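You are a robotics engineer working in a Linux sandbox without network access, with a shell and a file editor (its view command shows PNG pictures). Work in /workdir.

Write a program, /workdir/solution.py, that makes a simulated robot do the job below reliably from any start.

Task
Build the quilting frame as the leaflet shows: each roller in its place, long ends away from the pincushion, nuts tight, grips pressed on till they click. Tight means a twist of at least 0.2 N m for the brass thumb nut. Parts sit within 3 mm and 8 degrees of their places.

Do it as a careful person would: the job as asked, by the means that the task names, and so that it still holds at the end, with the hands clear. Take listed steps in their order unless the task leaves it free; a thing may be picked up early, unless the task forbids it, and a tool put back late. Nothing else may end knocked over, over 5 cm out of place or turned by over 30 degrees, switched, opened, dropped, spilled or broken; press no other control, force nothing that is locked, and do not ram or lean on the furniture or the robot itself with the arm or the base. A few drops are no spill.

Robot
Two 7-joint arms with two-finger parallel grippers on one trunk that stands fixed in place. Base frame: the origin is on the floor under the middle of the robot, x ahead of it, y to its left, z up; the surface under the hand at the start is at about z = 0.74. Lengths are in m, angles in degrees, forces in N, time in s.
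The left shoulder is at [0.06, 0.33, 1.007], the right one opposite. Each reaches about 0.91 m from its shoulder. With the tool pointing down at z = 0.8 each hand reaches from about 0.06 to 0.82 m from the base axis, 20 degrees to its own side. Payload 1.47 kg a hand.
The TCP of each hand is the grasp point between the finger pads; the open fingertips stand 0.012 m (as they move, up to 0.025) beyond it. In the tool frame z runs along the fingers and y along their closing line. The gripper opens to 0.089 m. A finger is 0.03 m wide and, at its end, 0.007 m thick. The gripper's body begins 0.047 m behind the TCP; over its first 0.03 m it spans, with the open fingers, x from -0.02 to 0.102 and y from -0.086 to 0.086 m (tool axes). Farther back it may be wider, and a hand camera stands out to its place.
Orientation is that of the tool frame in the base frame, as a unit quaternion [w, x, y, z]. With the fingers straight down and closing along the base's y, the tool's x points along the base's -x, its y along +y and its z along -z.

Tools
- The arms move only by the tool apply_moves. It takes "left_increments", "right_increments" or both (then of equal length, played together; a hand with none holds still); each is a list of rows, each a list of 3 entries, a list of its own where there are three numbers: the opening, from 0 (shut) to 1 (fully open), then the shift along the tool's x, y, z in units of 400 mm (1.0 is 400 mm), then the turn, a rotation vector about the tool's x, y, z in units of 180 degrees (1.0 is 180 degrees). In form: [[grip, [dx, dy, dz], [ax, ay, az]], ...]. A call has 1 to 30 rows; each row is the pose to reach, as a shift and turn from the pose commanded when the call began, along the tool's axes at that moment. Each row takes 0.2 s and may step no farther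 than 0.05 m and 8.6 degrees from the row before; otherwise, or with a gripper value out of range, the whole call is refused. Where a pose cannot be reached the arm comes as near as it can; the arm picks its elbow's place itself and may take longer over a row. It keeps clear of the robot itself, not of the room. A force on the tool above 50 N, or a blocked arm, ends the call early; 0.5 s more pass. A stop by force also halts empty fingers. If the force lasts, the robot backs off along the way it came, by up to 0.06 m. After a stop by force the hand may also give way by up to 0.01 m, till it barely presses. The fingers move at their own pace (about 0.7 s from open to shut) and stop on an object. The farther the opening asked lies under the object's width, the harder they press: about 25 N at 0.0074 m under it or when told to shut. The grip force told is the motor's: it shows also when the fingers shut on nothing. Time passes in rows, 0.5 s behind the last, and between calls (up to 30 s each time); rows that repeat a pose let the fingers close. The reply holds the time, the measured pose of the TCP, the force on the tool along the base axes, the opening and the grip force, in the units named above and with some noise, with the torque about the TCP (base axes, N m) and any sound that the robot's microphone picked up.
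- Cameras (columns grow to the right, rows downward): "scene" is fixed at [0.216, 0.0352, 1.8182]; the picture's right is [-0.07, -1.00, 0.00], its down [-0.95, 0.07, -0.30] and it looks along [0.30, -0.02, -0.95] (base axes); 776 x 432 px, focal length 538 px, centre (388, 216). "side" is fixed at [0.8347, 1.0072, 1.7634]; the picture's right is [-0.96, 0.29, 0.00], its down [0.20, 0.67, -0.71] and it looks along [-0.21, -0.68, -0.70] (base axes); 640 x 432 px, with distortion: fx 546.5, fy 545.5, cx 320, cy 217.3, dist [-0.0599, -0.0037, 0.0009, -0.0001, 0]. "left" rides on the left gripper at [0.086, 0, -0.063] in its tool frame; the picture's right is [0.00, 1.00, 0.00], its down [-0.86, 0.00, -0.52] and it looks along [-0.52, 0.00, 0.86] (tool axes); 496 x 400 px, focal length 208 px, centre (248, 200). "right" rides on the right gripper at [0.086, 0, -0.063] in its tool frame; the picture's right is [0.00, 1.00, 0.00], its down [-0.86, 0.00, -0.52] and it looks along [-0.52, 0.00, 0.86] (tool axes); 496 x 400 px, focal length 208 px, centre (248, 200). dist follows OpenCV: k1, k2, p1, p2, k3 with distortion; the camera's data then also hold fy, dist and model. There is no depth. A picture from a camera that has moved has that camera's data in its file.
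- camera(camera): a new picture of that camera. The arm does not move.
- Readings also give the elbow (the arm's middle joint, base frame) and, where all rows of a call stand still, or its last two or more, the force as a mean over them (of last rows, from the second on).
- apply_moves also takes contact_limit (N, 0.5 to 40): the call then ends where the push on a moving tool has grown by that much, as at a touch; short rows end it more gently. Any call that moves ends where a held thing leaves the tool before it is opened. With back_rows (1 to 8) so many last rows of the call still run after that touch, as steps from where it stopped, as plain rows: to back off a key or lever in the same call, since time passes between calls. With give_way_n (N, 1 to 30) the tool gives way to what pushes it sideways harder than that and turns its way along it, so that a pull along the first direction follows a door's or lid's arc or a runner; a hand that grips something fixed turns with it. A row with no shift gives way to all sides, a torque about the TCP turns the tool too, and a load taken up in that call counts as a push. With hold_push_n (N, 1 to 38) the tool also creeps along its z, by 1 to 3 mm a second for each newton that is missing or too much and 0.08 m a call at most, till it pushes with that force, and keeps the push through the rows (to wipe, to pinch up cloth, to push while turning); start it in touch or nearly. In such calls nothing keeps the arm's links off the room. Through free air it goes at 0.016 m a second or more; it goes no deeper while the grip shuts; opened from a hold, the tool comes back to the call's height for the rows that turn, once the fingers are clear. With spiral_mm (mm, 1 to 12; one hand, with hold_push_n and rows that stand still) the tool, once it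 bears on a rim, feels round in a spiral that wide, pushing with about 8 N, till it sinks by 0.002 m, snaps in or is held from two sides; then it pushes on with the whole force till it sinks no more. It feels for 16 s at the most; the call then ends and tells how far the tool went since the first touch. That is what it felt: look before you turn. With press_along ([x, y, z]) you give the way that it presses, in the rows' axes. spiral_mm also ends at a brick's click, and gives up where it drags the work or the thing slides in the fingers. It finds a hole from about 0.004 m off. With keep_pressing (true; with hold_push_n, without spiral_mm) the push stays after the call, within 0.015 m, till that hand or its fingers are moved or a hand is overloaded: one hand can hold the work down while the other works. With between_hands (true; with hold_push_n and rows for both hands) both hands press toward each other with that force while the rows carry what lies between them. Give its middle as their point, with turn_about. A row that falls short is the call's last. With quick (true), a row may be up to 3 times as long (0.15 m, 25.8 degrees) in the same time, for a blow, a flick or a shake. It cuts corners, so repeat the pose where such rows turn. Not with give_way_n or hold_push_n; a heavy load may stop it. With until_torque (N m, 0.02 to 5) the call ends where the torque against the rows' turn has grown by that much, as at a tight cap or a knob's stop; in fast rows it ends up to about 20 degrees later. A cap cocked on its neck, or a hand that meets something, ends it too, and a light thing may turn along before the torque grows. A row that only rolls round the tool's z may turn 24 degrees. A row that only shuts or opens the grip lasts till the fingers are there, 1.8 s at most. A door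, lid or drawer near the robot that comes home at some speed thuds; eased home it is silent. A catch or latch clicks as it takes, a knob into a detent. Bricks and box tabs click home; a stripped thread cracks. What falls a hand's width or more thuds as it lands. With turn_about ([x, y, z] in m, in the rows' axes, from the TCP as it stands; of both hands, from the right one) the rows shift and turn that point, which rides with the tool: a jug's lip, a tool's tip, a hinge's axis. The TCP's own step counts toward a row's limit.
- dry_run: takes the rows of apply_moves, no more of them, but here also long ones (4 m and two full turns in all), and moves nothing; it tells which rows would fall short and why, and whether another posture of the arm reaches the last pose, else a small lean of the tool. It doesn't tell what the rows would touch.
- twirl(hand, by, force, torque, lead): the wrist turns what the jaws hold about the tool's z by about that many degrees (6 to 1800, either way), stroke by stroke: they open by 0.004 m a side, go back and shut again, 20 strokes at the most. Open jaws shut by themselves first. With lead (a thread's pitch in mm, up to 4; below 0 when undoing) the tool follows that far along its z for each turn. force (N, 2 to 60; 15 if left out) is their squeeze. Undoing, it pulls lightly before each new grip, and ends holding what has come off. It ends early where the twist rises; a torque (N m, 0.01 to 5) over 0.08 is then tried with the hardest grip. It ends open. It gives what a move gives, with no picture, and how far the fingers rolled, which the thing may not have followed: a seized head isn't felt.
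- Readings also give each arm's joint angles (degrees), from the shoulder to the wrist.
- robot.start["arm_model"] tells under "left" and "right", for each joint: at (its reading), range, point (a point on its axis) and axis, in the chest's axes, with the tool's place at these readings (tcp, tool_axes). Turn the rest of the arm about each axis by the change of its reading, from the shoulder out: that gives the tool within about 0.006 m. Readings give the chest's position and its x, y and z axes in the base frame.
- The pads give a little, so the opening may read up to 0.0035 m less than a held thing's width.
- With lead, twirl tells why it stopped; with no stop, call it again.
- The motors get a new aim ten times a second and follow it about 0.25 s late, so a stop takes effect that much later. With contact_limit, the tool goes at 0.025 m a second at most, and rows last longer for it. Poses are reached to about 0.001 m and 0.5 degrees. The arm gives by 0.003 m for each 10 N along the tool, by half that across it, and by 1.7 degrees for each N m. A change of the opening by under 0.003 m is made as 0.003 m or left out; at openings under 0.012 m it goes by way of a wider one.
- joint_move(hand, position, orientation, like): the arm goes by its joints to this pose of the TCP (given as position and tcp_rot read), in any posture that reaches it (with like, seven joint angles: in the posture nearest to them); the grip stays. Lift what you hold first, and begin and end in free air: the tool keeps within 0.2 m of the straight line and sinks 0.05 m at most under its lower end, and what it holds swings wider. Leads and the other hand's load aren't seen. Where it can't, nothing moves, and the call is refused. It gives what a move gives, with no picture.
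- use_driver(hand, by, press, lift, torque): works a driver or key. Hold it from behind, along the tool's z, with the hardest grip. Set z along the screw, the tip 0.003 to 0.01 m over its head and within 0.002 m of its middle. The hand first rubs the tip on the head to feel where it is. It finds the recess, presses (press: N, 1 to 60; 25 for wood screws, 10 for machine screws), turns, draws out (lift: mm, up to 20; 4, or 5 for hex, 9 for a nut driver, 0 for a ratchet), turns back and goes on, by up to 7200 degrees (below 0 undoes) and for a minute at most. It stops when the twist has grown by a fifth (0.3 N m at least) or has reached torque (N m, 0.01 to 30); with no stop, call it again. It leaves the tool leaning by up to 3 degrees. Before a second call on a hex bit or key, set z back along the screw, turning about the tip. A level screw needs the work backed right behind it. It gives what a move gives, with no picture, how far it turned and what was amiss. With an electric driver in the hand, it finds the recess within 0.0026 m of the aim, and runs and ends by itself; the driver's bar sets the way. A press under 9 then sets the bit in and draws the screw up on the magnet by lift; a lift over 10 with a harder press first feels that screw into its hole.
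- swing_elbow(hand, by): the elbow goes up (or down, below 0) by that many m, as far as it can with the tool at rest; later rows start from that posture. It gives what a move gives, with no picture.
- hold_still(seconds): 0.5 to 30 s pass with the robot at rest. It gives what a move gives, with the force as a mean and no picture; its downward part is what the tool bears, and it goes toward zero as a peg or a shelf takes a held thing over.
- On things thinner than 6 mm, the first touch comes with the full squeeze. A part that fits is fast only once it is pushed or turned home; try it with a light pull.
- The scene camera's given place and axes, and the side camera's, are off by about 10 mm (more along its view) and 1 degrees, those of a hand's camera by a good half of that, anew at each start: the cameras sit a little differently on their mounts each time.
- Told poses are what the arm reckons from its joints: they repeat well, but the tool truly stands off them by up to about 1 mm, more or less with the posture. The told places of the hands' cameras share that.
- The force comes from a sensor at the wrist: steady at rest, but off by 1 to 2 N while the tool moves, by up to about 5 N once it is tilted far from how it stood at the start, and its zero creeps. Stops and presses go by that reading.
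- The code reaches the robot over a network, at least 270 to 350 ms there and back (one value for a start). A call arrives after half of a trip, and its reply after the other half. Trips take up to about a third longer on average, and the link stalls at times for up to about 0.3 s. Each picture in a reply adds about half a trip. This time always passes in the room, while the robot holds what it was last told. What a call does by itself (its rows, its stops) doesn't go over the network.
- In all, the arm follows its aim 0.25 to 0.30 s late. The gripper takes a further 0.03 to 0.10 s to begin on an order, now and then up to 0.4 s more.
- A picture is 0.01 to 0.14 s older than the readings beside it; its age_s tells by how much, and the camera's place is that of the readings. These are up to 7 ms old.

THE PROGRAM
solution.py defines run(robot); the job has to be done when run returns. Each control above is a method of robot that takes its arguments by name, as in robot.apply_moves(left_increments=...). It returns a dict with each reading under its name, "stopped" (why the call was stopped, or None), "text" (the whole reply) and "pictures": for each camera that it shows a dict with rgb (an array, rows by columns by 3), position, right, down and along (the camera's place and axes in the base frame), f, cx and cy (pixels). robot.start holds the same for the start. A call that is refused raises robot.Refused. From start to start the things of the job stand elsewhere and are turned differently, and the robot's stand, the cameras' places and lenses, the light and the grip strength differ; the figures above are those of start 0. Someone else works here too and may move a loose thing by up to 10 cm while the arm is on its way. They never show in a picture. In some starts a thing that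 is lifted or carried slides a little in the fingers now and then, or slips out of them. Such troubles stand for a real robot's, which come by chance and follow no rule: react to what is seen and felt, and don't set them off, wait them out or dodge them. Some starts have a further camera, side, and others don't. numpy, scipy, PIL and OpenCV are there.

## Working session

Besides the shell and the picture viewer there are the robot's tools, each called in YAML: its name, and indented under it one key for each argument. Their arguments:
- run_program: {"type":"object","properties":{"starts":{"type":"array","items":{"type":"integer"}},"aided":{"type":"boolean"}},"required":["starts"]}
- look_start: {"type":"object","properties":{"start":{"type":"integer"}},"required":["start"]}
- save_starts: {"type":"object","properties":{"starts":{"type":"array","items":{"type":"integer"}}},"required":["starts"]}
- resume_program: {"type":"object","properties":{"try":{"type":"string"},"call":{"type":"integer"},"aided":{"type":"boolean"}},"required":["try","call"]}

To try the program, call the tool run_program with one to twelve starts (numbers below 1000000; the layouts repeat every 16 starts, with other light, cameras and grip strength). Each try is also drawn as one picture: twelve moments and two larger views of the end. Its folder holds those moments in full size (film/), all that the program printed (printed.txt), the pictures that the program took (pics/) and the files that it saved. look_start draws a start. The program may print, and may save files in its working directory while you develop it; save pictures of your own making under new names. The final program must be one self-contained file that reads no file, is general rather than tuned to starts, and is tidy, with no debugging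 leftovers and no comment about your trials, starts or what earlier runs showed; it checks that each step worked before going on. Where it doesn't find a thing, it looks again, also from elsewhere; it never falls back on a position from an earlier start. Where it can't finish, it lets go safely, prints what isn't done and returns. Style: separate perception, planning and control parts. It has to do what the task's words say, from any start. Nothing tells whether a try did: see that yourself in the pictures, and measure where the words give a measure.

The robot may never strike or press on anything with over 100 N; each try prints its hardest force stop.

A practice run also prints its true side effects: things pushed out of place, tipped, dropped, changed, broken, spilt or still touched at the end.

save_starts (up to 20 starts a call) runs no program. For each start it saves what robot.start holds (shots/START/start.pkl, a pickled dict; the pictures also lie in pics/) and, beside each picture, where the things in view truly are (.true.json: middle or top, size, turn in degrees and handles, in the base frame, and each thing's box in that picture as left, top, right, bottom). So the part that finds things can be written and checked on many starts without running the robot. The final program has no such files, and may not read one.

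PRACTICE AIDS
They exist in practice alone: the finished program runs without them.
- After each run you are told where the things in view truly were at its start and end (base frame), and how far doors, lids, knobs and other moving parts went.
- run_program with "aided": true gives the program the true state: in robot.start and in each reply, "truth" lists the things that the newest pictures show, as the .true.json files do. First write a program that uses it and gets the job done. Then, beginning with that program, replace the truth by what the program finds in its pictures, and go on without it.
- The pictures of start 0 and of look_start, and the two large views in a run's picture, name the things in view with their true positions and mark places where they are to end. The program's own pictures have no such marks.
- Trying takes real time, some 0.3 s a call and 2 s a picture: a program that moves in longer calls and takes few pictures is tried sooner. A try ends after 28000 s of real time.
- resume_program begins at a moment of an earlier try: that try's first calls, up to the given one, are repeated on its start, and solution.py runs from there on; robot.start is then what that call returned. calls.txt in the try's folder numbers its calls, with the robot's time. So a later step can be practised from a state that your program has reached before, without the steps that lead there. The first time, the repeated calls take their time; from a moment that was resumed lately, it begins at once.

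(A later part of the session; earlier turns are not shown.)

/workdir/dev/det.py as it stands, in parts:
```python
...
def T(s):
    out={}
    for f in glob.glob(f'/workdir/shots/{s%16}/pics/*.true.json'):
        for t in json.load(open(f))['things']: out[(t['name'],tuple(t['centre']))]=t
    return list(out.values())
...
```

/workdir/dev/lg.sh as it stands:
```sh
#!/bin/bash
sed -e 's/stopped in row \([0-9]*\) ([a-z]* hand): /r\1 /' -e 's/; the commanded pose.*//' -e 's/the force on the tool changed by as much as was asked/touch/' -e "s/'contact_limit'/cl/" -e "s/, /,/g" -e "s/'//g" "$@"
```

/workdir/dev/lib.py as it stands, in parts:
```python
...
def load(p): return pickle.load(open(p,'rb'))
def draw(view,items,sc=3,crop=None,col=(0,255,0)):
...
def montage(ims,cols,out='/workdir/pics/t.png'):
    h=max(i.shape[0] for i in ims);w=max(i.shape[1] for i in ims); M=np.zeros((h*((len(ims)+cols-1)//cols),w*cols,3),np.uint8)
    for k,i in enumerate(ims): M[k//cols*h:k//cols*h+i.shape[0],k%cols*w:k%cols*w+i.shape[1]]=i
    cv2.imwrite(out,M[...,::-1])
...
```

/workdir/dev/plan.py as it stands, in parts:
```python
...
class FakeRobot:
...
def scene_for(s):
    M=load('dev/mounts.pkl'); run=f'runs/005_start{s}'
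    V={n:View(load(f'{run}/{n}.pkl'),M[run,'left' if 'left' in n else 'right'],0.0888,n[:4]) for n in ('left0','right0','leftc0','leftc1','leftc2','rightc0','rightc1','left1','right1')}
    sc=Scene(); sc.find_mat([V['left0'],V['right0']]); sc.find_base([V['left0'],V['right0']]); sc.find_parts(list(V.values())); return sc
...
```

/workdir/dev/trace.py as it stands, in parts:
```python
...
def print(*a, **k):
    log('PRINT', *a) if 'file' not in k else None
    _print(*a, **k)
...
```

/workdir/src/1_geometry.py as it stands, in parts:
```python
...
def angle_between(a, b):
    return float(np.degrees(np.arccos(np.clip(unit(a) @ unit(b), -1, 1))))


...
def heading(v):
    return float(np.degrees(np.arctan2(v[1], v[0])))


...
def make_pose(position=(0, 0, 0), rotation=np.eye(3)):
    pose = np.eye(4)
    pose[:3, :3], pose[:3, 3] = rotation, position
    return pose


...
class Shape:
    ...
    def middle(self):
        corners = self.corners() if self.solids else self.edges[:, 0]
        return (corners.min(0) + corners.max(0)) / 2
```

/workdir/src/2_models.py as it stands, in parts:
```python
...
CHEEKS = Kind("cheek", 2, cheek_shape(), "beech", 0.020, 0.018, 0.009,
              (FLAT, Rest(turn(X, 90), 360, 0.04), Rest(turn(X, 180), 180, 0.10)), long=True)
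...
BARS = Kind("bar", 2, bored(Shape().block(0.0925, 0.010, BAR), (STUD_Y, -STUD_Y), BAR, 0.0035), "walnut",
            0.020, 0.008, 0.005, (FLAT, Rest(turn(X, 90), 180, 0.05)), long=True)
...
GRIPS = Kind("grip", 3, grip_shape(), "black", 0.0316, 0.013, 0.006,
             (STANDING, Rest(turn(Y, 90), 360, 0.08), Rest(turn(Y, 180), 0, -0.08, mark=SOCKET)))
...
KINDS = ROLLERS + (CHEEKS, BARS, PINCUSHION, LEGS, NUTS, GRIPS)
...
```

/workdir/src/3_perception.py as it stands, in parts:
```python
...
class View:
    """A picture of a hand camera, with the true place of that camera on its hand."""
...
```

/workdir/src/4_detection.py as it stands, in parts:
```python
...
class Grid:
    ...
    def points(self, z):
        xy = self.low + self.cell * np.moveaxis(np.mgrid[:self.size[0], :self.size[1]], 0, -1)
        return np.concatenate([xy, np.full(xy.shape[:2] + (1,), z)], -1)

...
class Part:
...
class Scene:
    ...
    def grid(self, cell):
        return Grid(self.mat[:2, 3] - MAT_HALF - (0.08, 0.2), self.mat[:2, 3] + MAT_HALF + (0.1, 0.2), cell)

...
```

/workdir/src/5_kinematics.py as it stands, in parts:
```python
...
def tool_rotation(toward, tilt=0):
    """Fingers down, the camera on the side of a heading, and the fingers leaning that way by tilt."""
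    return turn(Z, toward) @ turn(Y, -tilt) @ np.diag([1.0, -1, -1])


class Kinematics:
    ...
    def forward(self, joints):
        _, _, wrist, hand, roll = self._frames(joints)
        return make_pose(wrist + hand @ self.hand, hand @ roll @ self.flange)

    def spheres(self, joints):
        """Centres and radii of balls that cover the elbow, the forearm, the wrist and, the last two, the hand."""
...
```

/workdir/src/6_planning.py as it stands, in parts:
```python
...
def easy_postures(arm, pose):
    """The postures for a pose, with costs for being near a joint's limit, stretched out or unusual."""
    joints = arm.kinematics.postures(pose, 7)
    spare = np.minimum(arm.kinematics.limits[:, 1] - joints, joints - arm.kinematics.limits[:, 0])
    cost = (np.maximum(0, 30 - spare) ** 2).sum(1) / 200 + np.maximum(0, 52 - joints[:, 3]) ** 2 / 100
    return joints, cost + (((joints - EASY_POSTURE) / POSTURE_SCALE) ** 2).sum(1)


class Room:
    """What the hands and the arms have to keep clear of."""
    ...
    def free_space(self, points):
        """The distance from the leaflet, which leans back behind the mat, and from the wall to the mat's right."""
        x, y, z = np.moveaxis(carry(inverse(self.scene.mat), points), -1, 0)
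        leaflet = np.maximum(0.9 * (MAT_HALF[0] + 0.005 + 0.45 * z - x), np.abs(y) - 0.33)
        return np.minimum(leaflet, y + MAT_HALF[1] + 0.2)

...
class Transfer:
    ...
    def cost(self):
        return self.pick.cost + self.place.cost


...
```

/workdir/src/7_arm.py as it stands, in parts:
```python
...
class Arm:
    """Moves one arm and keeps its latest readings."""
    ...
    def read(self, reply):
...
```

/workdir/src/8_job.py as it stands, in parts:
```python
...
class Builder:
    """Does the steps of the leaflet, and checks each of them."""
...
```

run_program:
  starts: [2,4]
  aided: true

```text
start 2: the program ran to its end; ended at 657 s after 372 calls; force stops 0; side effects: none; picture: runs/017_start2/film.png
truly, at the start (base frame, m): quilting frame base middle [0.557, 0.088, 0.807], turned -90.0 degrees; round leg middle [0.431, 0.204, 0.766], turned -137.0 degrees; round leg middle [0.318, 0.08, 0.76], turned -101.0 degrees; round leg middle [0.406, -0.13, 0.766], turned -43.0 degrees; round leg middle [0.426, 0.099, 0.766], turned -175.0 degrees; notched cheek middle [0.547, -0.147, 0.763], turned -90.0 degrees; top bar middle [0.654, -0.242, 0.752], turned 95.0 degrees; notched cheek middle [0.547, -0.2, 0.763], turned -90.0 degrees; top bar middle [0.547, -0.306, 0.752], turned -90.0 degrees; cloth roller middle [0.517, 0.379, 0.767], turned 90.0 degrees; cloth roller middle [0.517, 0.319, 0.767], turned 90.0 degrees; cloth roller middle [0.517, 0.439, 0.767], turned 90.0 degrees; pincushion middle [0.414, -0.047, 0.765], turned -90.0 degrees; brass thumb nut middle [0.315, 0.287, 0.747], turned 0.0 degrees; brass thumb nut middle [0.356, 0.215, 0.753], turned -155.0 degrees; brass thumb nut middle [0.317, 0.131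, 0.747], turned 4.0 degrees
truly, at the end (base frame, m): quilting frame base middle [0.557, 0.088, 0.807], turned -90.0 degrees; round leg middle [0.635, 0.168, 0.786], turned 148.0 degrees; round leg middle [0.479, -0.051, 0.786], turned -53.0 degrees; round leg middle [0.635, -0.051, 0.786], turned -122.0 degrees; round leg middle [0.479, 0.168, 0.786], turned 144.0 degrees; notched cheek middle [0.557, 0.168, 0.823], turned -90.0 degrees; top bar middle [0.392, 0.213, 0.752], turned 180.0 degrees; notched cheek middle [0.557, -0.053, 0.823], turned -90.0 degrees; top bar middle [0.557, -0.053, 0.846], turned -90.0 degrees; cloth roller middle [0.512, 0.05, 0.833], turned 0.0 degrees; cloth roller middle [0.558, 0.05, 0.833], turned 0.0 degrees; cloth roller middle [0.603, 0.05, 0.833], turned 0.0 degrees; pincushion middle [0.414, -0.047, 0.765], turned -90.0 degrees; brass thumb nut middle [0.315, 0.287, 0.747], turned 0.0 degrees; brass thumb nut middle [0.355, 0.215, 0.753], turned -153.0 degrees; brass thumb nut middle [0.317, 0.131, 0.747], turned 4.0 degrees
Setback: the right arm has no clear way.
Setback: a bar is not where it was.
Setback: the hand met something over a bar.
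Setback: the hand met something over a bar.
Setback: the hand met something over a bar.
Setback: the hand met something over a bar.
Setback: the hand met something over a bar.
Setback: the hand met something over a bar.
Setback: the hand met something over a bar.
Setback: the hand met something over a bar.
Setback: the hand met something over a bar.
Giving up: the hand met something over a bar.

start 4: the program ran to its end; ended at 2 s after 1 calls; force stops 0; side effects: none; picture: runs/017_start4/film.png
truly, at the start (base frame, m): quilting frame base middle [0.707, 0.138, 0.807], turned -90.0 degrees; round leg middle [0.495, 0.233, 0.766], turned 70.0 degrees; round leg middle [0.567, 0.223, 0.766], turned -90.0 degrees; round leg middle [0.554, -0.047, 0.766], turned -103.0 degrees; round leg middle [0.563, 0.074, 0.766], turned -94.0 degrees; notched cheek middle [0.697, -0.097, 0.763], turned -90.0 degrees; top bar middle [0.697, -0.203, 0.752], turned -90.0 degrees; notched cheek middle [0.697, -0.15, 0.763], turned -90.0 degrees; top bar middle [0.626, -0.295, 0.752], turned -53.0 degrees; cloth roller middle [0.667, 0.429, 0.767], turned 90.0 degrees; cloth roller middle [0.667, 0.369, 0.767], turned 90.0 degrees; cloth roller middle [0.667, 0.489, 0.767], turned 90.0 degrees; pincushion middle [0.564, 0.003, 0.765], turned -90.0 degrees; brass thumb nut middle [0.473, 0.283, 0.748], turned 84.0 degrees; brass thumb nut middle [0.529, 0.285, 0.753], turned 172.0 degrees; brass thumb nut middle [0.472, 0.363, 0.75], turned 81.0 degrees
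truly, at the end (base frame, m): quilting frame base middle [0.707, 0.138, 0.807], turned -90.0 degrees; round leg middle [0.495, 0.233, 0.766], turned 70.0 degrees; round leg middle [0.567, 0.223, 0.766], turned -90.0 degrees; round leg middle [0.554, -0.047, 0.766], turned -103.0 degrees; round leg middle [0.563, 0.074, 0.766], turned -94.0 degrees; notched cheek middle [0.697, -0.097, 0.763], turned -90.0 degrees; top bar middle [0.697, -0.203, 0.752], turned -90.0 degrees; notched cheek middle [0.697, -0.15, 0.763], turned -90.0 degrees; top bar middle [0.626, -0.295, 0.752], turned -53.0 degrees; cloth roller middle [0.667, 0.429, 0.767], turned 90.0 degrees; cloth roller middle [0.667, 0.369, 0.767], turned 90.0 degrees; cloth roller middle [0.667, 0.489, 0.767], turned 90.0 degrees; pincushion middle [0.564, 0.003, 0.765], turned -90.0 degrees; brass thumb nut middle [0.473, 0.283, 0.748], turned 84.0 degrees; brass thumb nut middle [0.529, 0.285, 0.753], turned 172.0 degrees; brass thumb nut middle [0.472, 0.363, 0.75], turned 81.0 degrees
Giving up: the right arm did not arrive: stopped (right hand): the arm was blocked (forearm on something outside); the commanded pose is now the measured one.
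ile "solution.py", line 1596, in go_home
    self.swing(arm, arm.home)
    ~~~~~~~~~~^^^^^^^^^^^^^^^
  File "solution.py", line 1587, in swing
    route = Room(self.scene).route(arm, joints)
            ~~~~^^^^^^^^^^^^
  File "solution.py", line 1112, in __init__
    self.scene, self.grid = scene, scene.grid(0.0015)
                                   ~~~~~~~~~~^^^^^^^^
  File "solution.py", line 815, in grid
    return Grid(self.mat[:2, 3] - MAT_HALF - (0.08, 0.2), self.mat[:2, 3] + MAT_HALF + (0.1, 0.2), cell)
                ~~~~~~~~^^^^^^^
TypeError: 'NoneType' object is not subscriptable
```

```bash
cd /workdir; dev/lg.sh runs/017_start4/log.txt | head -5; grep -v '^  #' runs/017_start2/log.txt | grep -v STATE | cut -c1-170 | head -110
```

```text
  #1 t=1.8 joint r   p=[431.7,-167.2,1042.9] o=88.7 g=0.1 F=[0.3,0.0,-0.3] T=[0.0,0.04,0.0] STOP stopped (right hand): the arm was blocked (forearm on something outside)
PRINT Giving up: the right arm did not arrive: stopped (right hand): the arm was blocked (forearm on something outside)
Traceback (most recent call last):
  File "solution.py",line 2073,in run
    _run(_ROBOT[0])
SURVEY base [558.2, 88.5, 745.5] -90.2 missing {} cpu6.6
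CHOOSE leg [405.8, -129.1, 765.9] tilt0 s0.86 seat[140.0, 78.2] right h15 t-0 c0.8 up0.0 > h-60 t1 c2.3 up12.6 
 TOOK leg [405.2, -129.0, 765.7] tilt0 s0.86 place h-60 t1 c2.3 up12.6 
 HELD shift [-0.7, -0.1, 0.5] turn [ 0.   0.3 -0. ] 
 AIM [634.8, -51.3, 811.4] base [555.1, 89.8] -89.57 seat-base [0.2, -1.0, -0.0] 
 FELT offset(tool) [-1.2, 0.0, 0.0] n=40 
 HEIGHT leg -1.2 TRUTH-mine [1.5, -2.5, 0.0] tilt 0 yaw -122.0 
CHOOSE leg [316.8, 80.8, 759.6] tilt0 s0.68 seat[140.0, -78.2] right h45 t0 c0.8 up0.0 > h30 t0 c2.1 up12.5 
 TOOK leg [316.5, 80.4, 759.3] tilt0 s0.68 place h90 t0 c2.1 up12.5 
 HELD shift [-0.4, -0.1, -0.0] turn [-0.  -0.9 -0. ] 
 AIM [478.5, -49.6, 810.9] base [555.9, 90.1] -89.72 seat-base [0.0, 0.8, -0.0] 
 FELT offset(tool) [-1.2, -0.0, -0.0] n=62 
 HEIGHT leg -2.5 TRUTH-mine [0.7, -0.7, 0.0] tilt 0 yaw -53.0 
CHOOSE leg [427.6, 99.0, 765.9] tilt0 s0.89 seat[-80.0, -78.2] right h90 t0 c0.6 up0.0 > h45 t0 c2.4 up12.5 
 TOOK leg [425.0, 100.0, 765.2] tilt0 s0.89 place h45 t0 c2.4 up12.5 
 HELD shift [-0.3, -0.2, 0.1] turn [ 0.  -0.2  0. ] 
 AIM [477.9, 169.8, 811.1] base [556.4, 89.1] -89.76 seat-base [-0.2, 1.1, 0.0] 
 FELT offset(tool) [-1.2, 0.0, -0.0] n=84 
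 HEIGHT leg -1.1 TRUTH-mine [1.6, -1.5, 0.0] tilt 0 yaw 144.0 
CHOOSE leg [432.4, 204.8, 766.9] tilt0 s0.91 seat[-80.0, 78.2] left h-0 t0 c0.8 up0.0 > h-60 t-0 c2.1 up12.5 
 TOOK leg [432.3, 204.3, 766.1] tilt0 s0.91 place h-60 t0 c2.1 up12.5 
 HELD shift [-1.9, -0.1, 0.2] turn [ 0.   0.7 -0. ] 
 AIM [637.8, 165.4, 811.1] base [557.8, 87.5] -90.07 seat-base [0.7, -0.1, -0.0] 
 FELT offset(tool) [-2.4, -0.0, 0.0] n=111 
 HEIGHT leg -1.0 TRUTH-mine [-0.1, -1.0, 0.0] tilt 0 yaw 148.0 
CHOOSE cheek [547.2, -199.4, 763.0] tilt0 s0.81 seat[140.0, 0.0] right h0 t0 c0.9 up0.0 > h0 t-0 c0.2 up0.0 
 TOOK cheek [546.6, -198.3, 762.9] tilt0 s0.81 place h0 t-0 c0.2 up0.0 
 HELD shift [0.4, -0.2, -0.4] turn [-0.  -0.2 -0.1] 
 AIM [555.3, -51.5, 838.6] base [555.4, 88.7] -89.86 seat-base [0.0, 0.0, 0.0] 
 FELT offset(tool) [0.0, 0.0, 0.0] n=133 
 HEIGHT cheek -0.7 TRUTH-mine [1.0, -2.7, 0.0] tilt 0 yaw -90.0 
CHOOSE cheek [546.5, -146.7, 763.0] tilt0 s0.85 seat[-80.0, 0.0] left h0 t0 c1.0 up0.0 > h0 t0 c0.2 up0.0 
 TOOK cheek [548.3, -146.7, 762.9] tilt0 s0.85 place h0 t0 c0.2 up0.0 
 HELD shift [0.3, -0.1, -0.6] turn [-0.1  0.2  0. ] 
 AIM [558.0, 167.6, 838.3] base [558.4, 87.7] -89.91 seat-base [0.0, 0.0, 0.0] 
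 FELT offset(tool) [0.0, 0.0, 0.0] n=155 
 HEIGHT cheek -0.5 TRUTH-mine [-0.9, 0.0, -0.0] tilt 0 yaw -90.0 
CHOOSE blue roller [511.6, 437.2, 766.7] tilt0 s0.80 seat[30.0, 46.0] left h0 t0 c1.3 up0.0 > h-90 t0 c0.3 up0.0 
 TOOK blue roller [511.3, 439.2, 767.1] tilt0 s0.80 place h-90 t-0 c0.3 up0.0 
 HELD shift [-0.1, -0.0, 0.6] turn [-0.  -0.1 -0. ] 
 AIM [604.0, 57.1, 850.4] base [557.7, 87.3] -90.00 seat-base [0.3, -0.0, 0.0] 
 HELD shift [0.0, 0.0, 0.1] turn [-0.  -0.1 -0. ] 
 AIM [604.0, 57.2, 850.6] base [557.7, 87.4] -90.01 seat-base [0.4, -0.1, 0.1] 
 FELT offset(tool) [0.0, 0.0, 0.0] n=178 
 HEIGHT blue roller -0.4 TRUTH-mine [-0.3, -0.4, 0.0] tilt 90 yaw 0.0 
CHOOSE white roller [511.9, 319.0, 766.9] tilt0 s0.93 seat[30.0, 0.0] left h0 t-15 c0.8 up0.0 > h-90 t-15 c2.4 up0.0 
 TOOK white roller [511.3, 319.3, 767.3] tilt0 s0.93 place h-90 t-15 c2.4 up0.0 
 HELD shift [-0.4, -0.0, 0.2] turn [-0.1  0.  -0.3] 
 AIM [558.4, 57.9, 850.6] base [557.9, 88.1] -89.93 seat-base [0.4, 0.1, -0.1] 
 HELD shift [0.1, 0.0, 0.1] turn [-0.   0.1 -0. ] 
 AIM [558.1, 57.8, 850.7] base [557.8, 87.8] -89.95 seat-base [0.2, 0.2, -0.1] 
 FELT offset(tool) [0.0, 0.0, 0.0] n=201 
 HEIGHT white roller 0.2 TRUTH-mine [-1.2, -0.3, 0.0] tilt 90 yaw 0.0 
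CHOOSE green roller [511.9, 379.4, 766.8] tilt0 s0.82 seat[30.0, -46.0] left h-0 t-15 c0.8 up0.0 > h-90 t-15 c2.3 up0.0 
 TOOK green roller [511.3, 379.3, 767.3] tilt0 s0.82 place h-90 t-15 c2.3 up0.0 
 HELD shift [-0.3, -0.0, 0.2] turn [-0.1 -0.1 -0.3] 
 AIM [512.1, 57.6, 850.6] base [558.2, 87.9] -89.86 seat-base [-0.3, -0.2, -0.0] 
 HELD shift [-0.0, 0.0, 0.1] turn [ 0.  -0.1  0. ] 
 AIM [511.5, 56.7, 850.6] base [558.0, 87.6] -89.84 seat-base [-0.7, -0.7, -0.0] 
 FELT offset(tool) [0.0, 0.0, 0.0] n=224 
 HEIGHT green roller -0.2 TRUTH-mine [0.0, -0.5, 0.0] tilt 90 yaw 0.0 
CHOOSE bar [547.4, -305.2, 752.0] tilt0 s0.82 seat[140.0, 0.0] right h0 t0 c0.6 up0.0 > h0 t0 c0.5 up3.4 
 TOOK bar [546.3, -304.1, 751.6] tilt0 s0.82 place h0 t0 c0.5 up3.4 
 HELD shift [0.3, -0.2, -0.1] turn [-0.  -0.3 -0.1] 
 AIM [555.7, -50.2, 866.9] base [555.4, 89.2] -89.94 seat-base [0.5, 0.8, -0.0] 
 FELT offset(tool) [0.0, 0.0, 0.0] n=246 
 HEIGHT bar 0.5 TRUTH-mine [1.3, -2.3, 0.0] tilt 0 yaw -90.0 
CHOOSE bar [653.8, -241.2, 753.4] tilt3 s0.91 seat[-80.0, 0.0] right h6 t40 c11.3 up0.0 > h0 t41 c2.8 up5.6 
 TOOK bar [653.3, -238.4, 751.9] tilt4 s0.91 place h0 t40 c2.5 up3.7 
PRINT Setback: the right arm has no clear way.
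 LOOK [515.5, 89.3, 796.0]
 LOOK [515.5, 189.3, 796.0]
 HELD shift [-0.3, -0.2, -0.0] turn [-0.2  0.2  0.3] 
CHOOSE bar [405.9, 116.8, 752.2] tilt1 s0.00 seat[-80.0, 0.0] left h-90 t0 c0.9 up0.0 > h0 t-0 c0.4 up3.5 
PRINT Setback: a bar is not where it was.
 LOOK [405.9, 116.8, 746.0]
CHOOSE bar [393.6, 212.9, 751.9] tilt0 s0.94 seat[-80.0, 0.0] left h-90 t-0 c10.0 up0.0 > h0 t-0 c0.4 up3.4 
PRINT Setback: the hand met something over a bar.
CHOOSE bar [393.3, 212.7, 751.4] tilt0 s0.94 seat[-80.0, 0.0] left h-90 t0 c10.1 up0.0 > h0 t0 c0.4 up3.4 
PRINT Setback: the hand met something over a bar.
CHOOSE bar [393.3, 213.3, 751.2] tilt0 s0.94 seat[-80.0, 0.0] left h-90 t0 c10.1 up0.0 > h0 t0 c0.4 up3.4 
PRINT Setback: the hand met something over a bar.
CHOOSE bar [393.4, 213.3, 751.2] tilt0 s0.94 seat[-80.0, 0.0] left h-90 t-0 c10.1 up0.0 > h0 t-0 c0.4 up3.4 
PRINT Setback: the hand met something over a bar.
CHOOSE bar [393.2, 213.4, 751.1] tilt0 s0.94 seat[-80.0, 0.0] left h-90 t0 c10.1 up0.0 > h0 t0 c0.4 up3.4 
PRINT Setback: the hand met something over a bar.
CHOOSE bar [393.3, 213.4, 751.1] tilt0 s0.94 seat[-80.0, 0.0] left h-90 t-0 c10.1 up0.0 > h0 t0 c0.4 up3.4 
PRINT Setback: the hand met something over a bar.
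CHOOSE bar [393.5, 213.3, 751.1] tilt0 s0.94 seat[-80.0, 0.0] left h-90 t0 c10.1 up0.0 > h0 t0 c0.4 up3.4 
PRINT Setback: the hand met something over a bar.
CHOOSE bar [393.4, 213.4, 751.3] tilt0 s0.94 seat[-80.0, 0.0] left h-90 t0 c10.1 up0.0 > h0 t0 c0.4 up3.4 
PRINT Setback: the hand met something over a bar.
CHOOSE bar [393.5, 213.4, 751.2] tilt0 s0.94 seat[-80.0, 0.0] left h-90 t-0 c10.1 up0.0 > h0 t-0 c0.4 up3.4 
PRINT Setback: the hand met something over a bar.
PRINT Giving up: the hand met something over a bar.
END cpu 25.874976585
```

View /workdir/runs/017_start4/film.png

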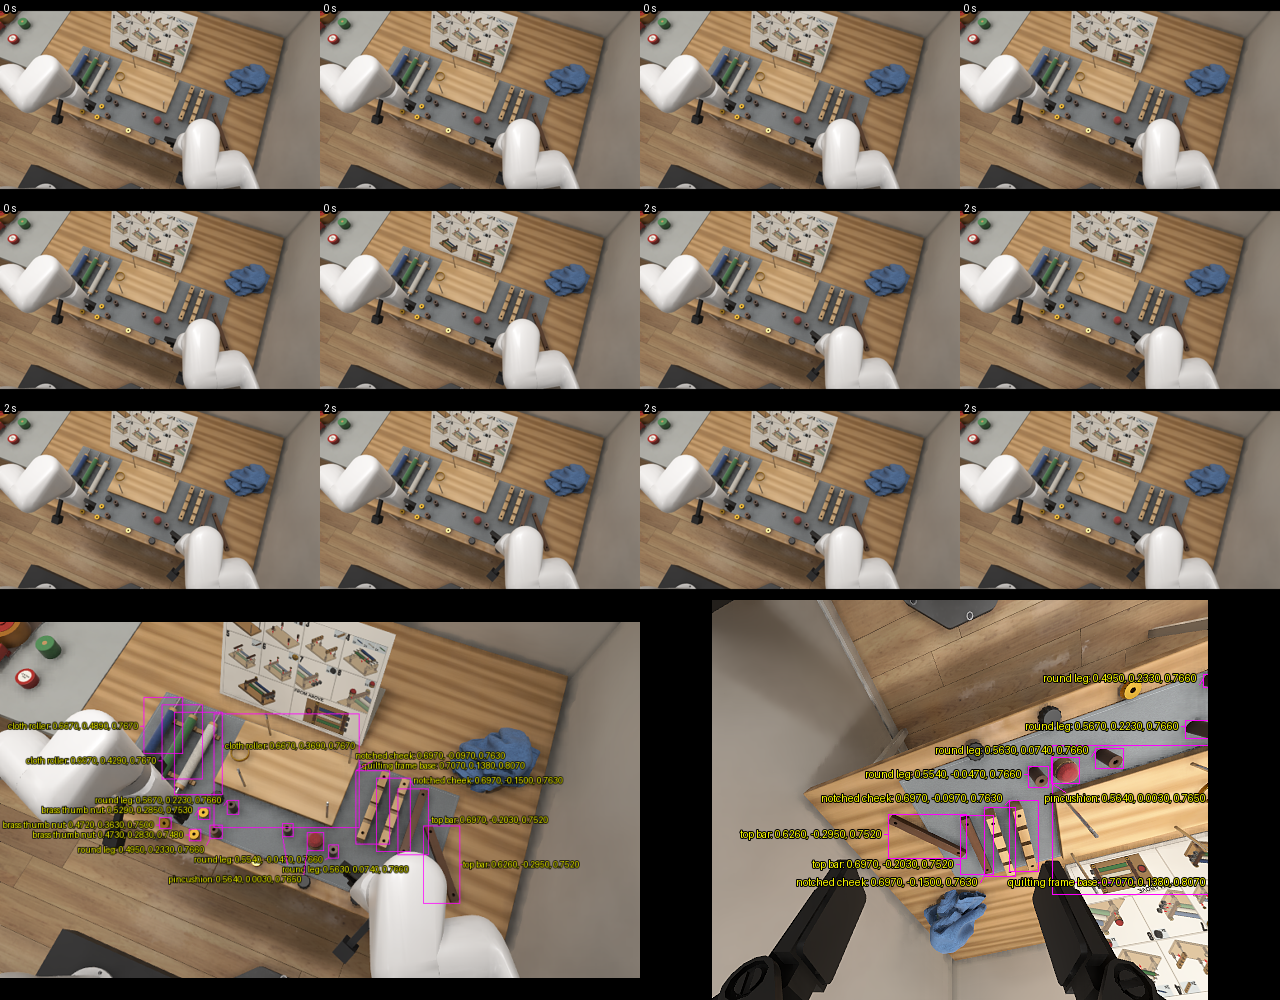

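```bash
cd /workdir; cat runs/017_start4/calls.txt | cut -c1-400; cat > /tmp/k.py <<'E'
exec(open('/workdir/dev/plan.py').read().split("if __name__")[0])
for s in range(16):
    r=FakeRobot(s); a=Arm(r,'right'); l=Arm(r,'left'); b=[t for t in T(s) if 'base' in t['name']][0]['centre']
    c,rad=a.kinematics.spheres(a.joints)
    pose=make_pose((0.42,-0.22,1.05),tool_rotation(0,31)); j,cost=easy_postures(a,pose); q=j[cost.argmin()]; c2,_=a.kinematics.spheres(q)
    print(s,b[:2],'wall',round(b[1]-0.628,3),'start',a.pose[:3,3].round(2),a.joints.round(0),'ymin',(c[:,1]-rad).min().round(3),'| L',l.pose[:3,3].round(2), round(heading(l.pose[:3,0])),round(heading(a.pose[:3,0])))
print(q,(c2[:,1]-rad).round(3))
E
python /tmp/k.py
```

```text
1 1.8 s joint_moveTraceback (most recent call last):
  File "/tmp/k.py", line 1, in <module>
    exec(open('/workdir/dev/plan.py').read().split("if __name__")[0])
    ~~~~^^^^^^^^^^^^^^^^^^^^^^^^^^^^^^^^^^^^^^^^^^^^^^^^^^^^^^^^^^^^^
  File "<string>", line 1
    exec(open('/workdir/dev/det.py').read().split("
                                                  ^
SyntaxError: unterminated string literal (detected at line 1)
```

```bash
cd /workdir; dev/lg.sh runs/017_start2/log.txt | sed -n '/^CHOOSE leg \[405/,/^CHOOSE leg \[316/p' | cut -c1-200;  dev/lg.sh runs/017_start2/log.txt | sed -n '/^CHOOSE bar \[653/,/met something/p' | cut -c1-200
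```

```text
CHOOSE leg [405.8,-129.1,765.9] tilt0 s0.86 seat[140.0,78.2] right h15 t-0 c0.8 up0.0 > h-60 t1 c2.3 up12.6 
  #24 t=44.1 apply r 2  p=[369.7,-233.1,918.6] o=88.7 g=0.1 F=[0.2,0.0,0.0] T=[0.0,0.04,0.0]  
  #25 t=46.4 joint r   p=[405.5,-129.9,939.6] o=88.7 g=0.1 F=[0.0,-0.1,0.1] T=[0.0,0.0,0.0]  
  #26 t=47.8 hold_ l  {seconds: 0.5} p=[330.2,420.0,1079.9] o=88.7 g=0.1 F=[-0.6,-0.4,0.0] T=[0.06,-0.07,0.02]  
  #26 t=47.8 hold_ r  {seconds: 0.5} p=[405.4,-130.1,939.6] o=88.7 g=0.0 F=[-0.2,0.1,-0.1] T=[-0.01,-0.02,0.0]  
  #27 camera right
  #28 t=51.6 apply r 7  p=[406.2,-128.7,835.9] o=88.7 g=0.2 F=[-0.1,0.0,0.0] T=[0.0,-0.01,0.0]  
  #29 camera right
  #30 t=54.1 apply r 3  p=[405.1,-129.3,834.6] o=37.6 g=0.0 F=[0.1,-0.1,0.1] T=[0.01,0.02,0.0]  
  #31 t=57.0 apply r 10 {cl: 4} p=[405.0,-129.5,789.8] o=37.6 g=0.0 F=[0.2,-0.3,-0.4] T=[0.04,0.04,0.01]  
  #32 t=58.6 apply r 2  p=[405.1,-129.5,790.7] o=21.9 g=27.9 F=[0.2,-0.4,-0.4] T=[0.07,0.03,0.01]  
  #33 t=60.9 apply r 7  p=[404.7,-129.2,939.8] o=21.9 g=28.0 F=[0.0,-0.4,-0.2] T=[0.05,0.0,0.0]  
 TOOK leg [405.2,-129.0,765.7] tilt0 s0.86 place h-60 t1 c2.3 up12.6 
  #34 t=63.6 joint r   p=[635.1,-50.5,940.2] o=21.9 g=28.0 F=[-0.1,-0.2,-0.3] T=[0.04,0.0,0.0]  
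  #35 t=65.5 apply r 5  p=[624.0,-32.3,920.7] o=21.9 g=27.7 F=[-0.3,0.0,0.0] T=[0.01,-0.04,0.01]  
  #36 camera right
 HELD shift [-0.7,-0.1,0.5] turn [ 0.   0.3 -0. ] 
 AIM [634.8,-51.3,811.4] base [555.1,89.8] -89.57 seat-base [0.2,-1.0,-0.0] 
  #37 t=67.4 apply r 3  p=[635.1,-51.2,921.5] o=21.9 g=27.6 F=[0.1,0.2,0.1] T=[-0.03,0.03,0.0]  
  #38 t=68.6 apply r 1 {cl: 3} p=[635.0,-50.9,918.9] o=21.9 g=27.6 F=[0.1,0.0,0.2] T=[0.0,0.02,0.01]  
  #39 t=71.3 apply r 10 {cl: 2.5} p=[634.6,-50.8,910.9] o=21.9 g=28.2 F=[-0.6,0.1,0.1] T=[0.05,0.0,0.0] STOP r9 touch
  #40 t=73.8 apply r 8 {cl: 2.5} p=[634.4,-49.9,906.9] o=21.9 g=28.1 F=[-0.2,0.0,-0.1] T=[0.02,-0.02,0.01]  
 FELT offset(tool) [-1.2,0.0,0.0] n=40 
  #41 t=78.2 apply r 17 {cl: 4} p=[634.6,-49.6,823.7] o=21.9 g=27.7 F=[-0.2,-0.2,0.2] T=[0.04,-0.03,0.0]  
  #42 t=79.6 apply r 2  p=[634.5,-49.8,823.7] o=28.1 g=0.0 F=[0.0,-0.2,0.1] T=[0.04,0.0,0.0]  
  #43 t=81.7 apply r 6  p=[634.1,-50.3,854.1] o=28.1 g=0.1 F=[0.2,-0.1,-0.3] T=[0.01,0.04,0.0]  
  #44 camera right
 HEIGHT leg -1.2 TRUTH-mine [1.5,-2.5,0.0] tilt 0 yaw -122.0 
STATE 44
CHOOSE leg [316.8,80.8,759.6] tilt0 s0.68 seat[140.0,-78.2] right h45 t0 c0.8 up0.0 > h30 t0 c2.1 up12.5 
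CHOOSE bar [653.8,-241.2,753.4] tilt3 s0.91 seat[-80.0,0.0] right h6 t40 c11.3 up0.0 > h0 t41 c2.8 up5.6 
  #251 t=452.9 apply r 2  p=[555.5,-50.7,919.4] o=26.0 g=0.0 F=[-0.3,0.0,0.0] T=[0.01,-0.04,0.0]  
  #252 t=454.8 apply r 2  p=[555.5,-50.9,919.2] o=88.7 g=0.0 F=[-0.1,0.2,0.0] T=[-0.01,-0.02,0.0]  
  #253 t=457.0 joint r   p=[648.0,-239.9,926.0] o=88.7 g=0.1 F=[-0.6,-0.2,-0.1] T=[0.04,-0.07,0.03]  
  #254 t=458.4 hold_ l  {seconds: 0.5} p=[329.6,420.6,1079.8] o=88.7 g=0.0 F=[-0.5,0.3,-0.2] T=[-0.05,-0.05,-0.02]  
  #254 t=458.4 hold_ r  {seconds: 0.5} p=[648.1,-240.5,926.1] o=88.7 g=0.2 F=[0.0,-0.2,0.2] T=[0.03,0.01,0.03]  
  #255 camera right
  #256 t=461.2 apply r 7  p=[648.2,-240.7,822.0] o=88.7 g=0.2 F=[-0.3,-0.3,0.5] T=[0.05,0.01,0.04]  
  #257 camera right
  #258 t=463.8 apply r 3  p=[647.6,-241.0,821.5] o=35.5 g=0.0 F=[-0.1,0.0,0.0] T=[0.02,-0.01,0.01]  
  #259 t=466.7 apply r 10 {cl: 4} p=[648.1,-241.6,777.1] o=35.5 g=0.1 F=[-0.1,-0.2,0.2] T=[0.03,-0.01,0.02]  
  #260 t=468.3 apply r 2  p=[648.1,-241.6,777.2] o=20.1 g=27.8 F=[-0.2,-0.3,0.8] T=[0.01,-0.07,0.01]  
  #261 t=470.6 apply r 7  p=[647.2,-240.7,927.1] o=20.1 g=28.0 F=[-0.2,-0.4,0.1] T=[0.04,0.0,0.03]  
 TOOK bar [653.3,-238.4,751.9] tilt4 s0.91 place h0 t40 c2.5 up3.7 
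PRINT Setback: the right arm has no clear way.
 LOOK [515.5,89.3,796.0]
  #262 t=472.6 joint r   p=[512.4,-174.5,990.7] o=20.1 g=27.7 F=[-0.2,-0.5,0.1] T=[0.07,0.0,0.05]  
  #263 t=474.9 joint r   p=[475.0,89.6,947.4] o=20.1 g=28.1 F=[-0.2,0.1,0.2] T=[0.01,0.0,0.0]  
  #264 t=476.2 hold_ l  {seconds: 0.5} p=[329.9,420.6,1079.8] o=88.7 g=0.1 F=[-0.3,-0.1,-0.1] T=[0.01,-0.01,0.0]  
  #264 t=476.2 hold_ r  {seconds: 0.5} p=[475.0,89.4,947.3] o=20.1 g=27.9 F=[-0.1,-0.2,0.0] T=[0.04,0.0,0.02]  
  #265 camera right
 LOOK [515.5,189.3,796.0]
  #266 t=479.5 joint r   p=[480.8,168.9,947.3] o=20.1 g=27.9 F=[-0.2,0.0,-0.1] T=[0.0,-0.03,-0.01]  
  #267 t=480.9 hold_ l  {seconds: 0.5} p=[329.9,420.7,1079.9] o=88.7 g=0.0 F=[-0.3,0.0,-0.1] T=[0.0,-0.01,-0.01]  
  #267 t=480.9 hold_ r  {seconds: 0.5} p=[480.6,168.9,947.4] o=20.1 g=27.6 F=[-0.3,0.0,-0.1] T=[0.01,-0.03,-0.01]  
  #268 camera right
  #269 t=485.2 joint r   p=[412.9,139.6,996.1] o=20.1 g=28.1 F=[-0.1,-0.4,-0.4] T=[0.07,-0.02,0.0]  
  #270 t=487.1 joint r   p=[404.9,111.3,927.0] o=20.1 g=28.0 F=[-0.6,0.0,-0.2] T=[0.03,-0.07,-0.05]  
  #271 t=488.5 hold_ l  {seconds: 0.5} p=[329.8,420.7,1079.9] o=88.7 g=0.0 F=[-0.2,-0.2,0.1] T=[0.04,0.0,0.0]  
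  #271 t=488.5 hold_ r  {seconds: 0.5} p=[405.6,110.8,925.9] o=20.1 g=27.5 F=[-0.1,-0.2,-0.3] T=[0.04,-0.02,0.0]  
  #272 camera right
 HELD shift [-0.3,-0.2,-0.0] turn [-0.2  0.2  0.3] 
  #273 t=490.7 apply r 4  p=[405.4,110.5,828.1] o=20.1 g=27.9 F=[-0.1,-0.4,0.0] T=[0.03,-0.02,-0.01]  
  #274 t=493.8 apply r 11 {cl: 3} p=[405.9,111.4,777.5] o=20.1 g=27.6 F=[-0.5,-0.1,0.8] T=[0.14,0.02,0.04]  
  #275 t=495.3 apply r 2  p=[405.1,111.2,776.7] o=26.0 g=0.0 F=[-0.2,0.1,-0.1] T=[0.03,-0.02,-0.01]  
  #276 t=497.4 apply r 6  p=[405.6,111.3,807.1] o=26.0 g=0.1 F=[-0.1,-0.3,-0.1] T=[0.07,-0.01,-0.01]  
  #277 t=499.3 apply r 5  p=[405.6,110.1,913.7] o=26.0 g=0.0 F=[-0.2,-0.7,0.0] T=[0.1,-0.04,-0.01]  
STATE 277
CHOOSE bar [405.9,116.8,752.2] tilt1 s0.00 seat[-80.0,0.0] left h-90 t0 c0.9 up0.0 > h0 t-0 c0.4 up3.5 
  #278 t=501.0 apply r 2  p=[405.3,110.5,913.7] o=88.7 g=0.2 F=[-0.1,0.0,-0.2] T=[0.04,-0.02,0.0]  
  #279 t=503.3 joint r   p=[338.1,-114.7,1056.5] o=88.7 g=0.1 F=[-0.2,0.1,0.0] T=[-0.01,-0.03,0.0]  
  #280 t=505.0 joint r   p=[330.1,-340.1,1078.9] o=88.7 g=0.0 F=[0.1,0.1,-0.3] T=[0.01,0.01,0.01]  
  #281 t=507.8 joint l   p=[405.8,117.4,921.8] o=88.7 g=0.0 F=[-0.5,0.3,-0.4] T=[-0.05,-0.05,0.0]  
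  #282 t=509.2 hold_ l  {seconds: 0.5} p=[405.8,117.4,921.8] o=88.7 g=0.1 F=[-0.6,0.3,-0.4] T=[-0.05,-0.07,-0.01]  
  #282 t=509.2 hold_ r  {seconds: 0.5} p=[330.1,-339.9,1080.1] o=88.7 g=0.1 F=[-0.3,-0.2,-0.1] T=[0.04,-0.04,0.01]  
  #283 camera left
  #284 t=512.8 apply l 7  p=[404.1,115.4,820.3] o=88.7 g=0.0 F=[-0.5,-0.2,-0.7] T=[0.03,-0.07,-0.02]  
  #285 camera left
PRINT Setback: a bar is not where it was.
  #286 t=515.2 apply l 5  p=[403.7,115.5,918.8] o=88.7 g=0.0 F=[-0.6,0.1,-0.2] T=[-0.03,-0.09,-0.02]  
 LOOK [405.9,116.8,746.0]
  #287 t=518.4 joint l   p=[396.3,117.1,907.7] o=88.7 g=0.0 F=[-0.3,-0.3,-0.3] T=[0.05,-0.02,0.01]  
  #288 t=519.8 hold_ l  {seconds: 0.5} p=[396.3,116.9,907.7] o=88.7 g=0.1 F=[-0.4,-0.4,-0.4] T=[0.06,-0.04,0.02]  
  #288 t=519.8 hold_ r  {seconds: 0.5} p=[330.1,-339.9,1080.1] o=88.7 g=0.0 F=[-0.1,-0.4,0.2] T=[0.08,-0.01,0.02]  
  #289 camera left
STATE 289
CHOOSE bar [393.6,212.9,751.9] tilt0 s0.94 seat[-80.0,0.0] left h-90 t-0 c10.0 up0.0 > h0 t-0 c0.4 up3.4 
  #290 t=522.0 apply l 2  p=[396.2,116.2,917.2] o=88.7 g=0.0 F=[-0.6,-0.1,-0.4] T=[0.02,-0.07,0.0]  
  #291 t=525.4 joint l   p=[393.8,213.0,922.4] o=88.7 g=0.2 F=[-0.6,0.2,0.3] T=[-0.02,-0.07,-0.01]  
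  #292 t=526.8 hold_ l  {seconds: 0.5} p=[393.7,212.9,922.3] o=88.7 g=0.1 F=[-0.5,-0.2,0.2] T=[0.03,-0.07,-0.01]  
  #292 t=526.8 hold_ r  {seconds: 0.5} p=[330.1,-339.9,1080.1] o=88.7 g=0.2 F=[0.0,-0.1,0.0] T=[0.04,0.01,0.02]  
  #293 camera left
  #294 t=529.7 apply l 7  p=[392.3,212.7,817.2] o=88.7 g=0.1 F=[-0.3,0.0,-0.1] T=[0.0,-0.05,-0.01]  
  #295 camera left
  #296 t=531.9 apply l 3  p=[392.4,212.8,817.2] o=28.4 g=0.1 F=[-0.5,0.0,-0.1] T=[0.0,-0.07,-0.01]  
  #297 t=534.8 apply l 10 {cl: 4} p=[392.5,213.0,778.2] o=28.4 g=0.4 F=[-0.4,0.3,0.9] T=[-0.03,0.0,-0.01] STOP r10 touch
PRINT Setback: the hand met something over a bar.
```

```bash
cd /workdir; cat > dev/pl.py <<'E'
exec(open('/workdir/dev/plan.py').read().rsplit("if __name__",1)[0])
def restore(path,s):
    S=load(path); r=FakeRobot(s%16); r.start=dict(r.start,arm_model=S['arm_model']); b=Builder(r)
    sc=b.scene; sc.mat,sc.base,sc.rack=S['mat'],S['base'],S['rack']
    sc.filled=[b.steps[i][j] for i,j in S['filled']]; sc.loose=[Part(KINDS[k],p,x) for k,p,x in S['loose']]
    for a in b.arms: a.mount,a.home=S['mounts'][a.side],S['homes'][a.side]; a.joints=a.home
    return b
def pic(run,n,b):
    f=glob.glob(f'{run}/p{n:04d}_*.pkl')[0]; side=f[:-4].split('_')[-1]; P=load(f)
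    return View(P,[a for a in b.arms if a.side==side][0].mount,P['opening'],side)
E
cat > /tmp/k.py <<'E'
exec(open('/workdir/dev/pl.py').read())
for s in range(16):
    r=FakeRobot(s); a=Arm(r,'right'); l=Arm(r,'left'); b=[t for t in T(s) if 'base' in t['name']][0]['centre']
    c,rad=a.kinematics.spheres(a.joints)
    pose=make_pose((0.42,-0.22,1.05),tool_rotation(0,31)); j,cost=easy_postures(a,pose); q=j[cost.argmin()]; c2,_=a.kinematics.spheres(q)
    print(s,b[:2],'wall',round(b[1]-0.628,3),'start',a.pose[:3,3].round(2),a.joints.round(0),'ymin',(c[:,1]-rad).min().round(3),'| L',l.pose[:3,3].round(2), round(heading(l.pose[:3,0])),round(heading(a.pose[:3,0])))
print(q,(c2[:,1]-rad).round(3))
r=FakeRobot(4); a=Arm(r,'right')
for sh in np.linspace(0,1,9):
    qq=a.joints+sh*(q-a.joints); c,rad=a.kinematics.spheres(qq); print(sh,a.kinematics.forward(qq)[:3,3].round(3),(c[:,1]-rad).round(3))
b=restore('runs/017_start2/s0289.pkl',2); v=pic('runs/017_start2',295,b); 
montage([draw(v,[(p.kind.shape,p.pose) for p in b.scene.loose],2)],1)
print([(p.kind.name,p.middle().round(3)) for p in b.scene.loose])
E
python /tmp/k.py
```

```text
0 [0.606, 0.162] wall -0.466 start [ 0.42 -0.2   1.07] [  35.  -20.  -12.  119.   -4.   80. -156.] ymin -0.492 | L [0.44 0.13 1.06] -180 180
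1 [0.557, 0.088] wall -0.54 start [ 0.39 -0.25  1.06] [  43.  -30.  -22.  127.  -11.   81. -155.] ymin -0.538 | L [0.42 0.19 1.04] 180 -180
2 [0.557, 0.088] wall -0.54 start [ 0.42 -0.2   1.08] [  60.  -23.  -32.  118.  -12.   82. -148.] ymin -0.526 | L [0.48 0.24 1.  ] -180 -180
3 [0.657, 0.088] wall -0.54 start [ 0.38 -0.11  1.07] [  48.  -19.  -11.  118.   -4.   80. -142.] ymin -0.486 | L [0.4  0.23 1.04] -180 -180
4 [0.707, 0.138] wall -0.49 start [ 0.43 -0.16  1.04] [  55.  -16.  -28.  119.   -7.   75. -149.] ymin -0.492 | L [0.46 0.27 1.02] -180 180
5 [0.557, 0.088] wall -0.54 start [ 0.61 -0.27  1.  ] [ -36.   23.   52.   92.  -18.   74. -161.] ymin -0.505 | L [0.37 0.14 1.09] -180 -180
6 [0.557, 0.138] wall -0.49 start [ 0.43 -0.17  1.04] [  49.  -15.  -23.  120.   -6.   74. -151.] ymin -0.487 | L [0.59 0.27 1.  ] 180 -180
7 [0.607, 0.138] wall -0.49 start [ 0.41 -0.22  1.08] [  29.  -22.   -9.  120.   -3.   82. -159.] ymin -0.492 | L [0.42 0.19 1.04] 180 180
8 [0.557, 0.038] wall -0.59 start [ 0.45 -0.38  1.01] [-59. -24.  44. 126.  17.  72. 157.] ymin -0.482 | L [0.46 0.08 1.03] 180 180
9 [0.657, 0.088] wall -0.54 start [ 0.41 -0.21  1.02] [  54.  -24.  -30.  128.  -12.   73. -150.] ymin -0.527 | L [0.44 0.13 1.03] 180 180
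10 [0.607, 0.138] wall -0.49 start [ 0.41 -0.21  1.05] [  28.  -20.   -7.  123.   -3.   77. -158.] ymin -0.486 | L [0.49 0.21 0.99] 180 180
11 [0.557, 0.038] wall -0.59 start [ 0.57 -0.34  1.02] [ 108.  -37.  -88.   99.  -37.   84. -154.] ymin -0.59 | L [0.39 0.05 1.1 ] 180 -180
12 [0.557, 0.138] wall -0.49 start [ 0.38 -0.1   1.09] [  47.  -17.  -10.  114.   -3.   82. -142.] ymin -0.478 | L [0.43 0.26 1.02] -180 180
13 [0.668, 0.074] wall -0.554 start [ 0.41 -0.21  1.03] [  79.  -34.  -48.  126.  -25.   79. -138.] ymin -0.579 | L [0.44 0.14 1.  ] 180 -180
14 [0.657, 0.138] wall -0.49 start [ 0.45 -0.1   1.01] [  30.   -4.    0.  115.    0.   69. -150.] ymin -0.435 | L [0.38 0.27 1.1 ] 180 180
15 [0.607, 0.138] wall -0.49 start [ 0.42 -0.25  1.1 ] [  24.  -21.  -10.  116.   -4.   85. -165.] ymin -0.489 | L [0.42 0.2  1.01] 180 -180
[ 15.653 -42.735   5.336 150.487  -9.919  43.3    26.   ] [-0.434 -0.494 -0.428 -0.347 -0.269 -0.341 -0.275 -0.295 -0.32 ]
0.0 [ 0.432 -0.163  1.042] [-0.437 -0.492 -0.418 -0.32  -0.219 -0.288 -0.218 -0.238 -0.263]
0.125 [ 0.432 -0.168  1.044] [-0.447 -0.502 -0.429 -0.332 -0.232 -0.301 -0.231 -0.248 -0.27 ]
0.25 [ 0.43  -0.174  1.045] [-0.454 -0.51  -0.438 -0.342 -0.242 -0.312 -0.243 -0.257 -0.277]
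0.375 [ 0.429 -0.18   1.048] [-0.458 -0.515 -0.444 -0.349 -0.251 -0.321 -0.252 -0.265 -0.284]
0.5 [ 0.427 -0.186  1.05 ] [-0.46  -0.517 -0.446 -0.353 -0.257 -0.328 -0.26  -0.273 -0.291]
0.625 [ 0.425 -0.193  1.051] [-0.458 -0.516 -0.446 -0.355 -0.262 -0.333 -0.266 -0.279 -0.297]
0.75 [ 0.423 -0.201  1.052] [-0.453 -0.512 -0.443 -0.354 -0.266 -0.337 -0.27  -0.285 -0.304]
0.875 [ 0.421 -0.21   1.052] [-0.445 -0.505 -0.436 -0.352 -0.268 -0.339 -0.273 -0.29  -0.312]
1.0 [ 0.42 -0.22  1.05] [-0.434 -0.494 -0.427 -0.347 -0.269 -0.341 -0.275 -0.295 -0.32 ]
[('pincushion', array([ 0.413, -0.046,  0.77 ])), ('nut', array([0.315, 0.286, 0.747])), ('nut', array([0.357, 0.215, 0.754])), ('nut', array([0.319, 0.131, 0.748])), ('nut', array([0.352, 0.035, 0.753])), ('grip', array([ 0.324, -0.237,  0.756])), ('grip', array([ 0.399, -0.302,  0.756])), ('grip', array([ 0.361, -0.011,  0.757])), ('bar', array([0.394, 0.213, 0.752]))]
```

View /workdir/pics/t.png

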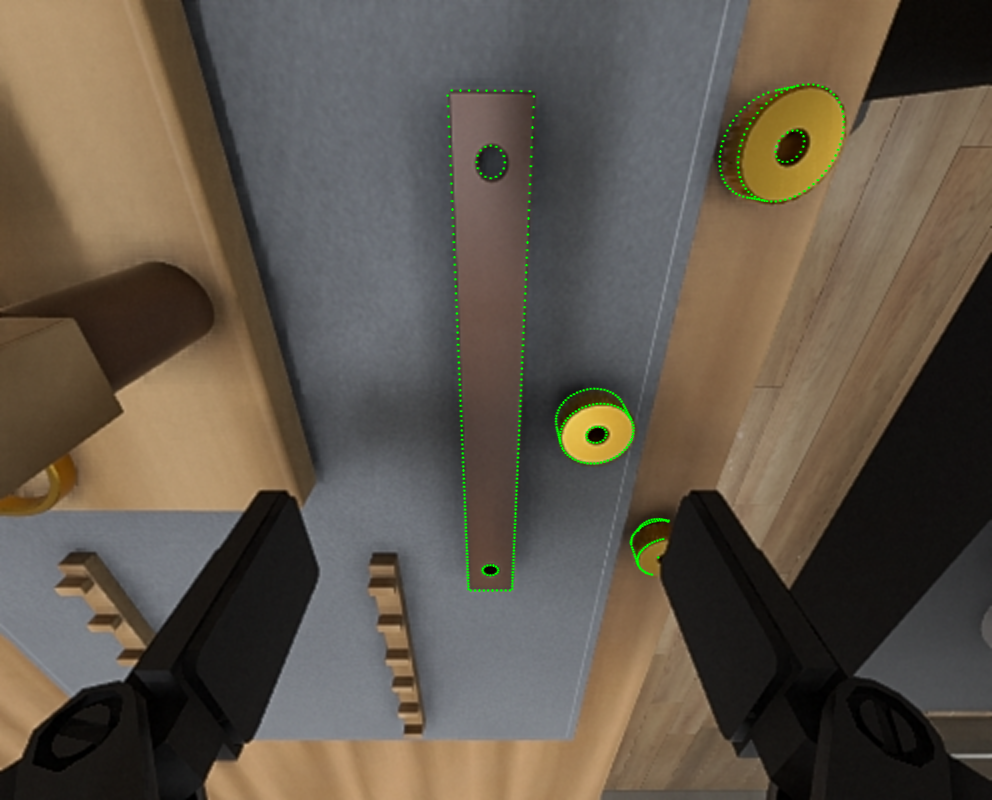

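```bash
cd /workdir; cat > /tmp/k.py <<'E'
exec(open('/workdir/dev/pl.py').read())
ims=[]
for s in (5,10):
    sc=scene_for(s); R=Room(sc); h=R.heights[...,0]; im=np.uint8(np.clip((h-0.74)/0.06,0,1)*255); im=np.dstack([im]*3)
    fs=R.free_space(R.grid.points(0.80)); im[fs<0]=(120,0,0)
    ims.append(np.ascontiguousarray(im[::-1,::-1])); print(s,sc.mat[:2,3],[(p.kind.name,p.middle().round(3).tolist(),round(angle_between(p.pose[:3,2],Z))) for p in sc.loose if p.kind in (CHEEKS,GRIPS,BARS)])
montage(ims,1)
E
python /tmp/k.py
```

```text
5 [0.498 0.079] [('cheek', [0.508, -0.185, 0.763], 0), ('cheek', [0.504, -0.109, 0.763], 0), ('bar', [0.548, -0.252, 0.752], 0), ('bar', [0.548, -0.305, 0.752], 0), ('grip', [0.327, -0.212, 0.756], 0), ('grip', [0.382, -0.294, 0.756], 0), ('grip', [0.316, 0.016, 0.752], 0)]
10 [0.548 0.128] [('cheek', [0.597, -0.097, 0.763], 0), ('cheek', [0.597, -0.149, 0.763], 0), ('bar', [0.574, -0.262, 0.751], 0), ('bar', [0.598, -0.203, 0.752], 0), ('grip', [0.378, -0.163, 0.756], 0), ('grip', [0.363, 0.064, 0.751], 0), ('grip', [0.412, -0.092, 0.756], 0)]
```

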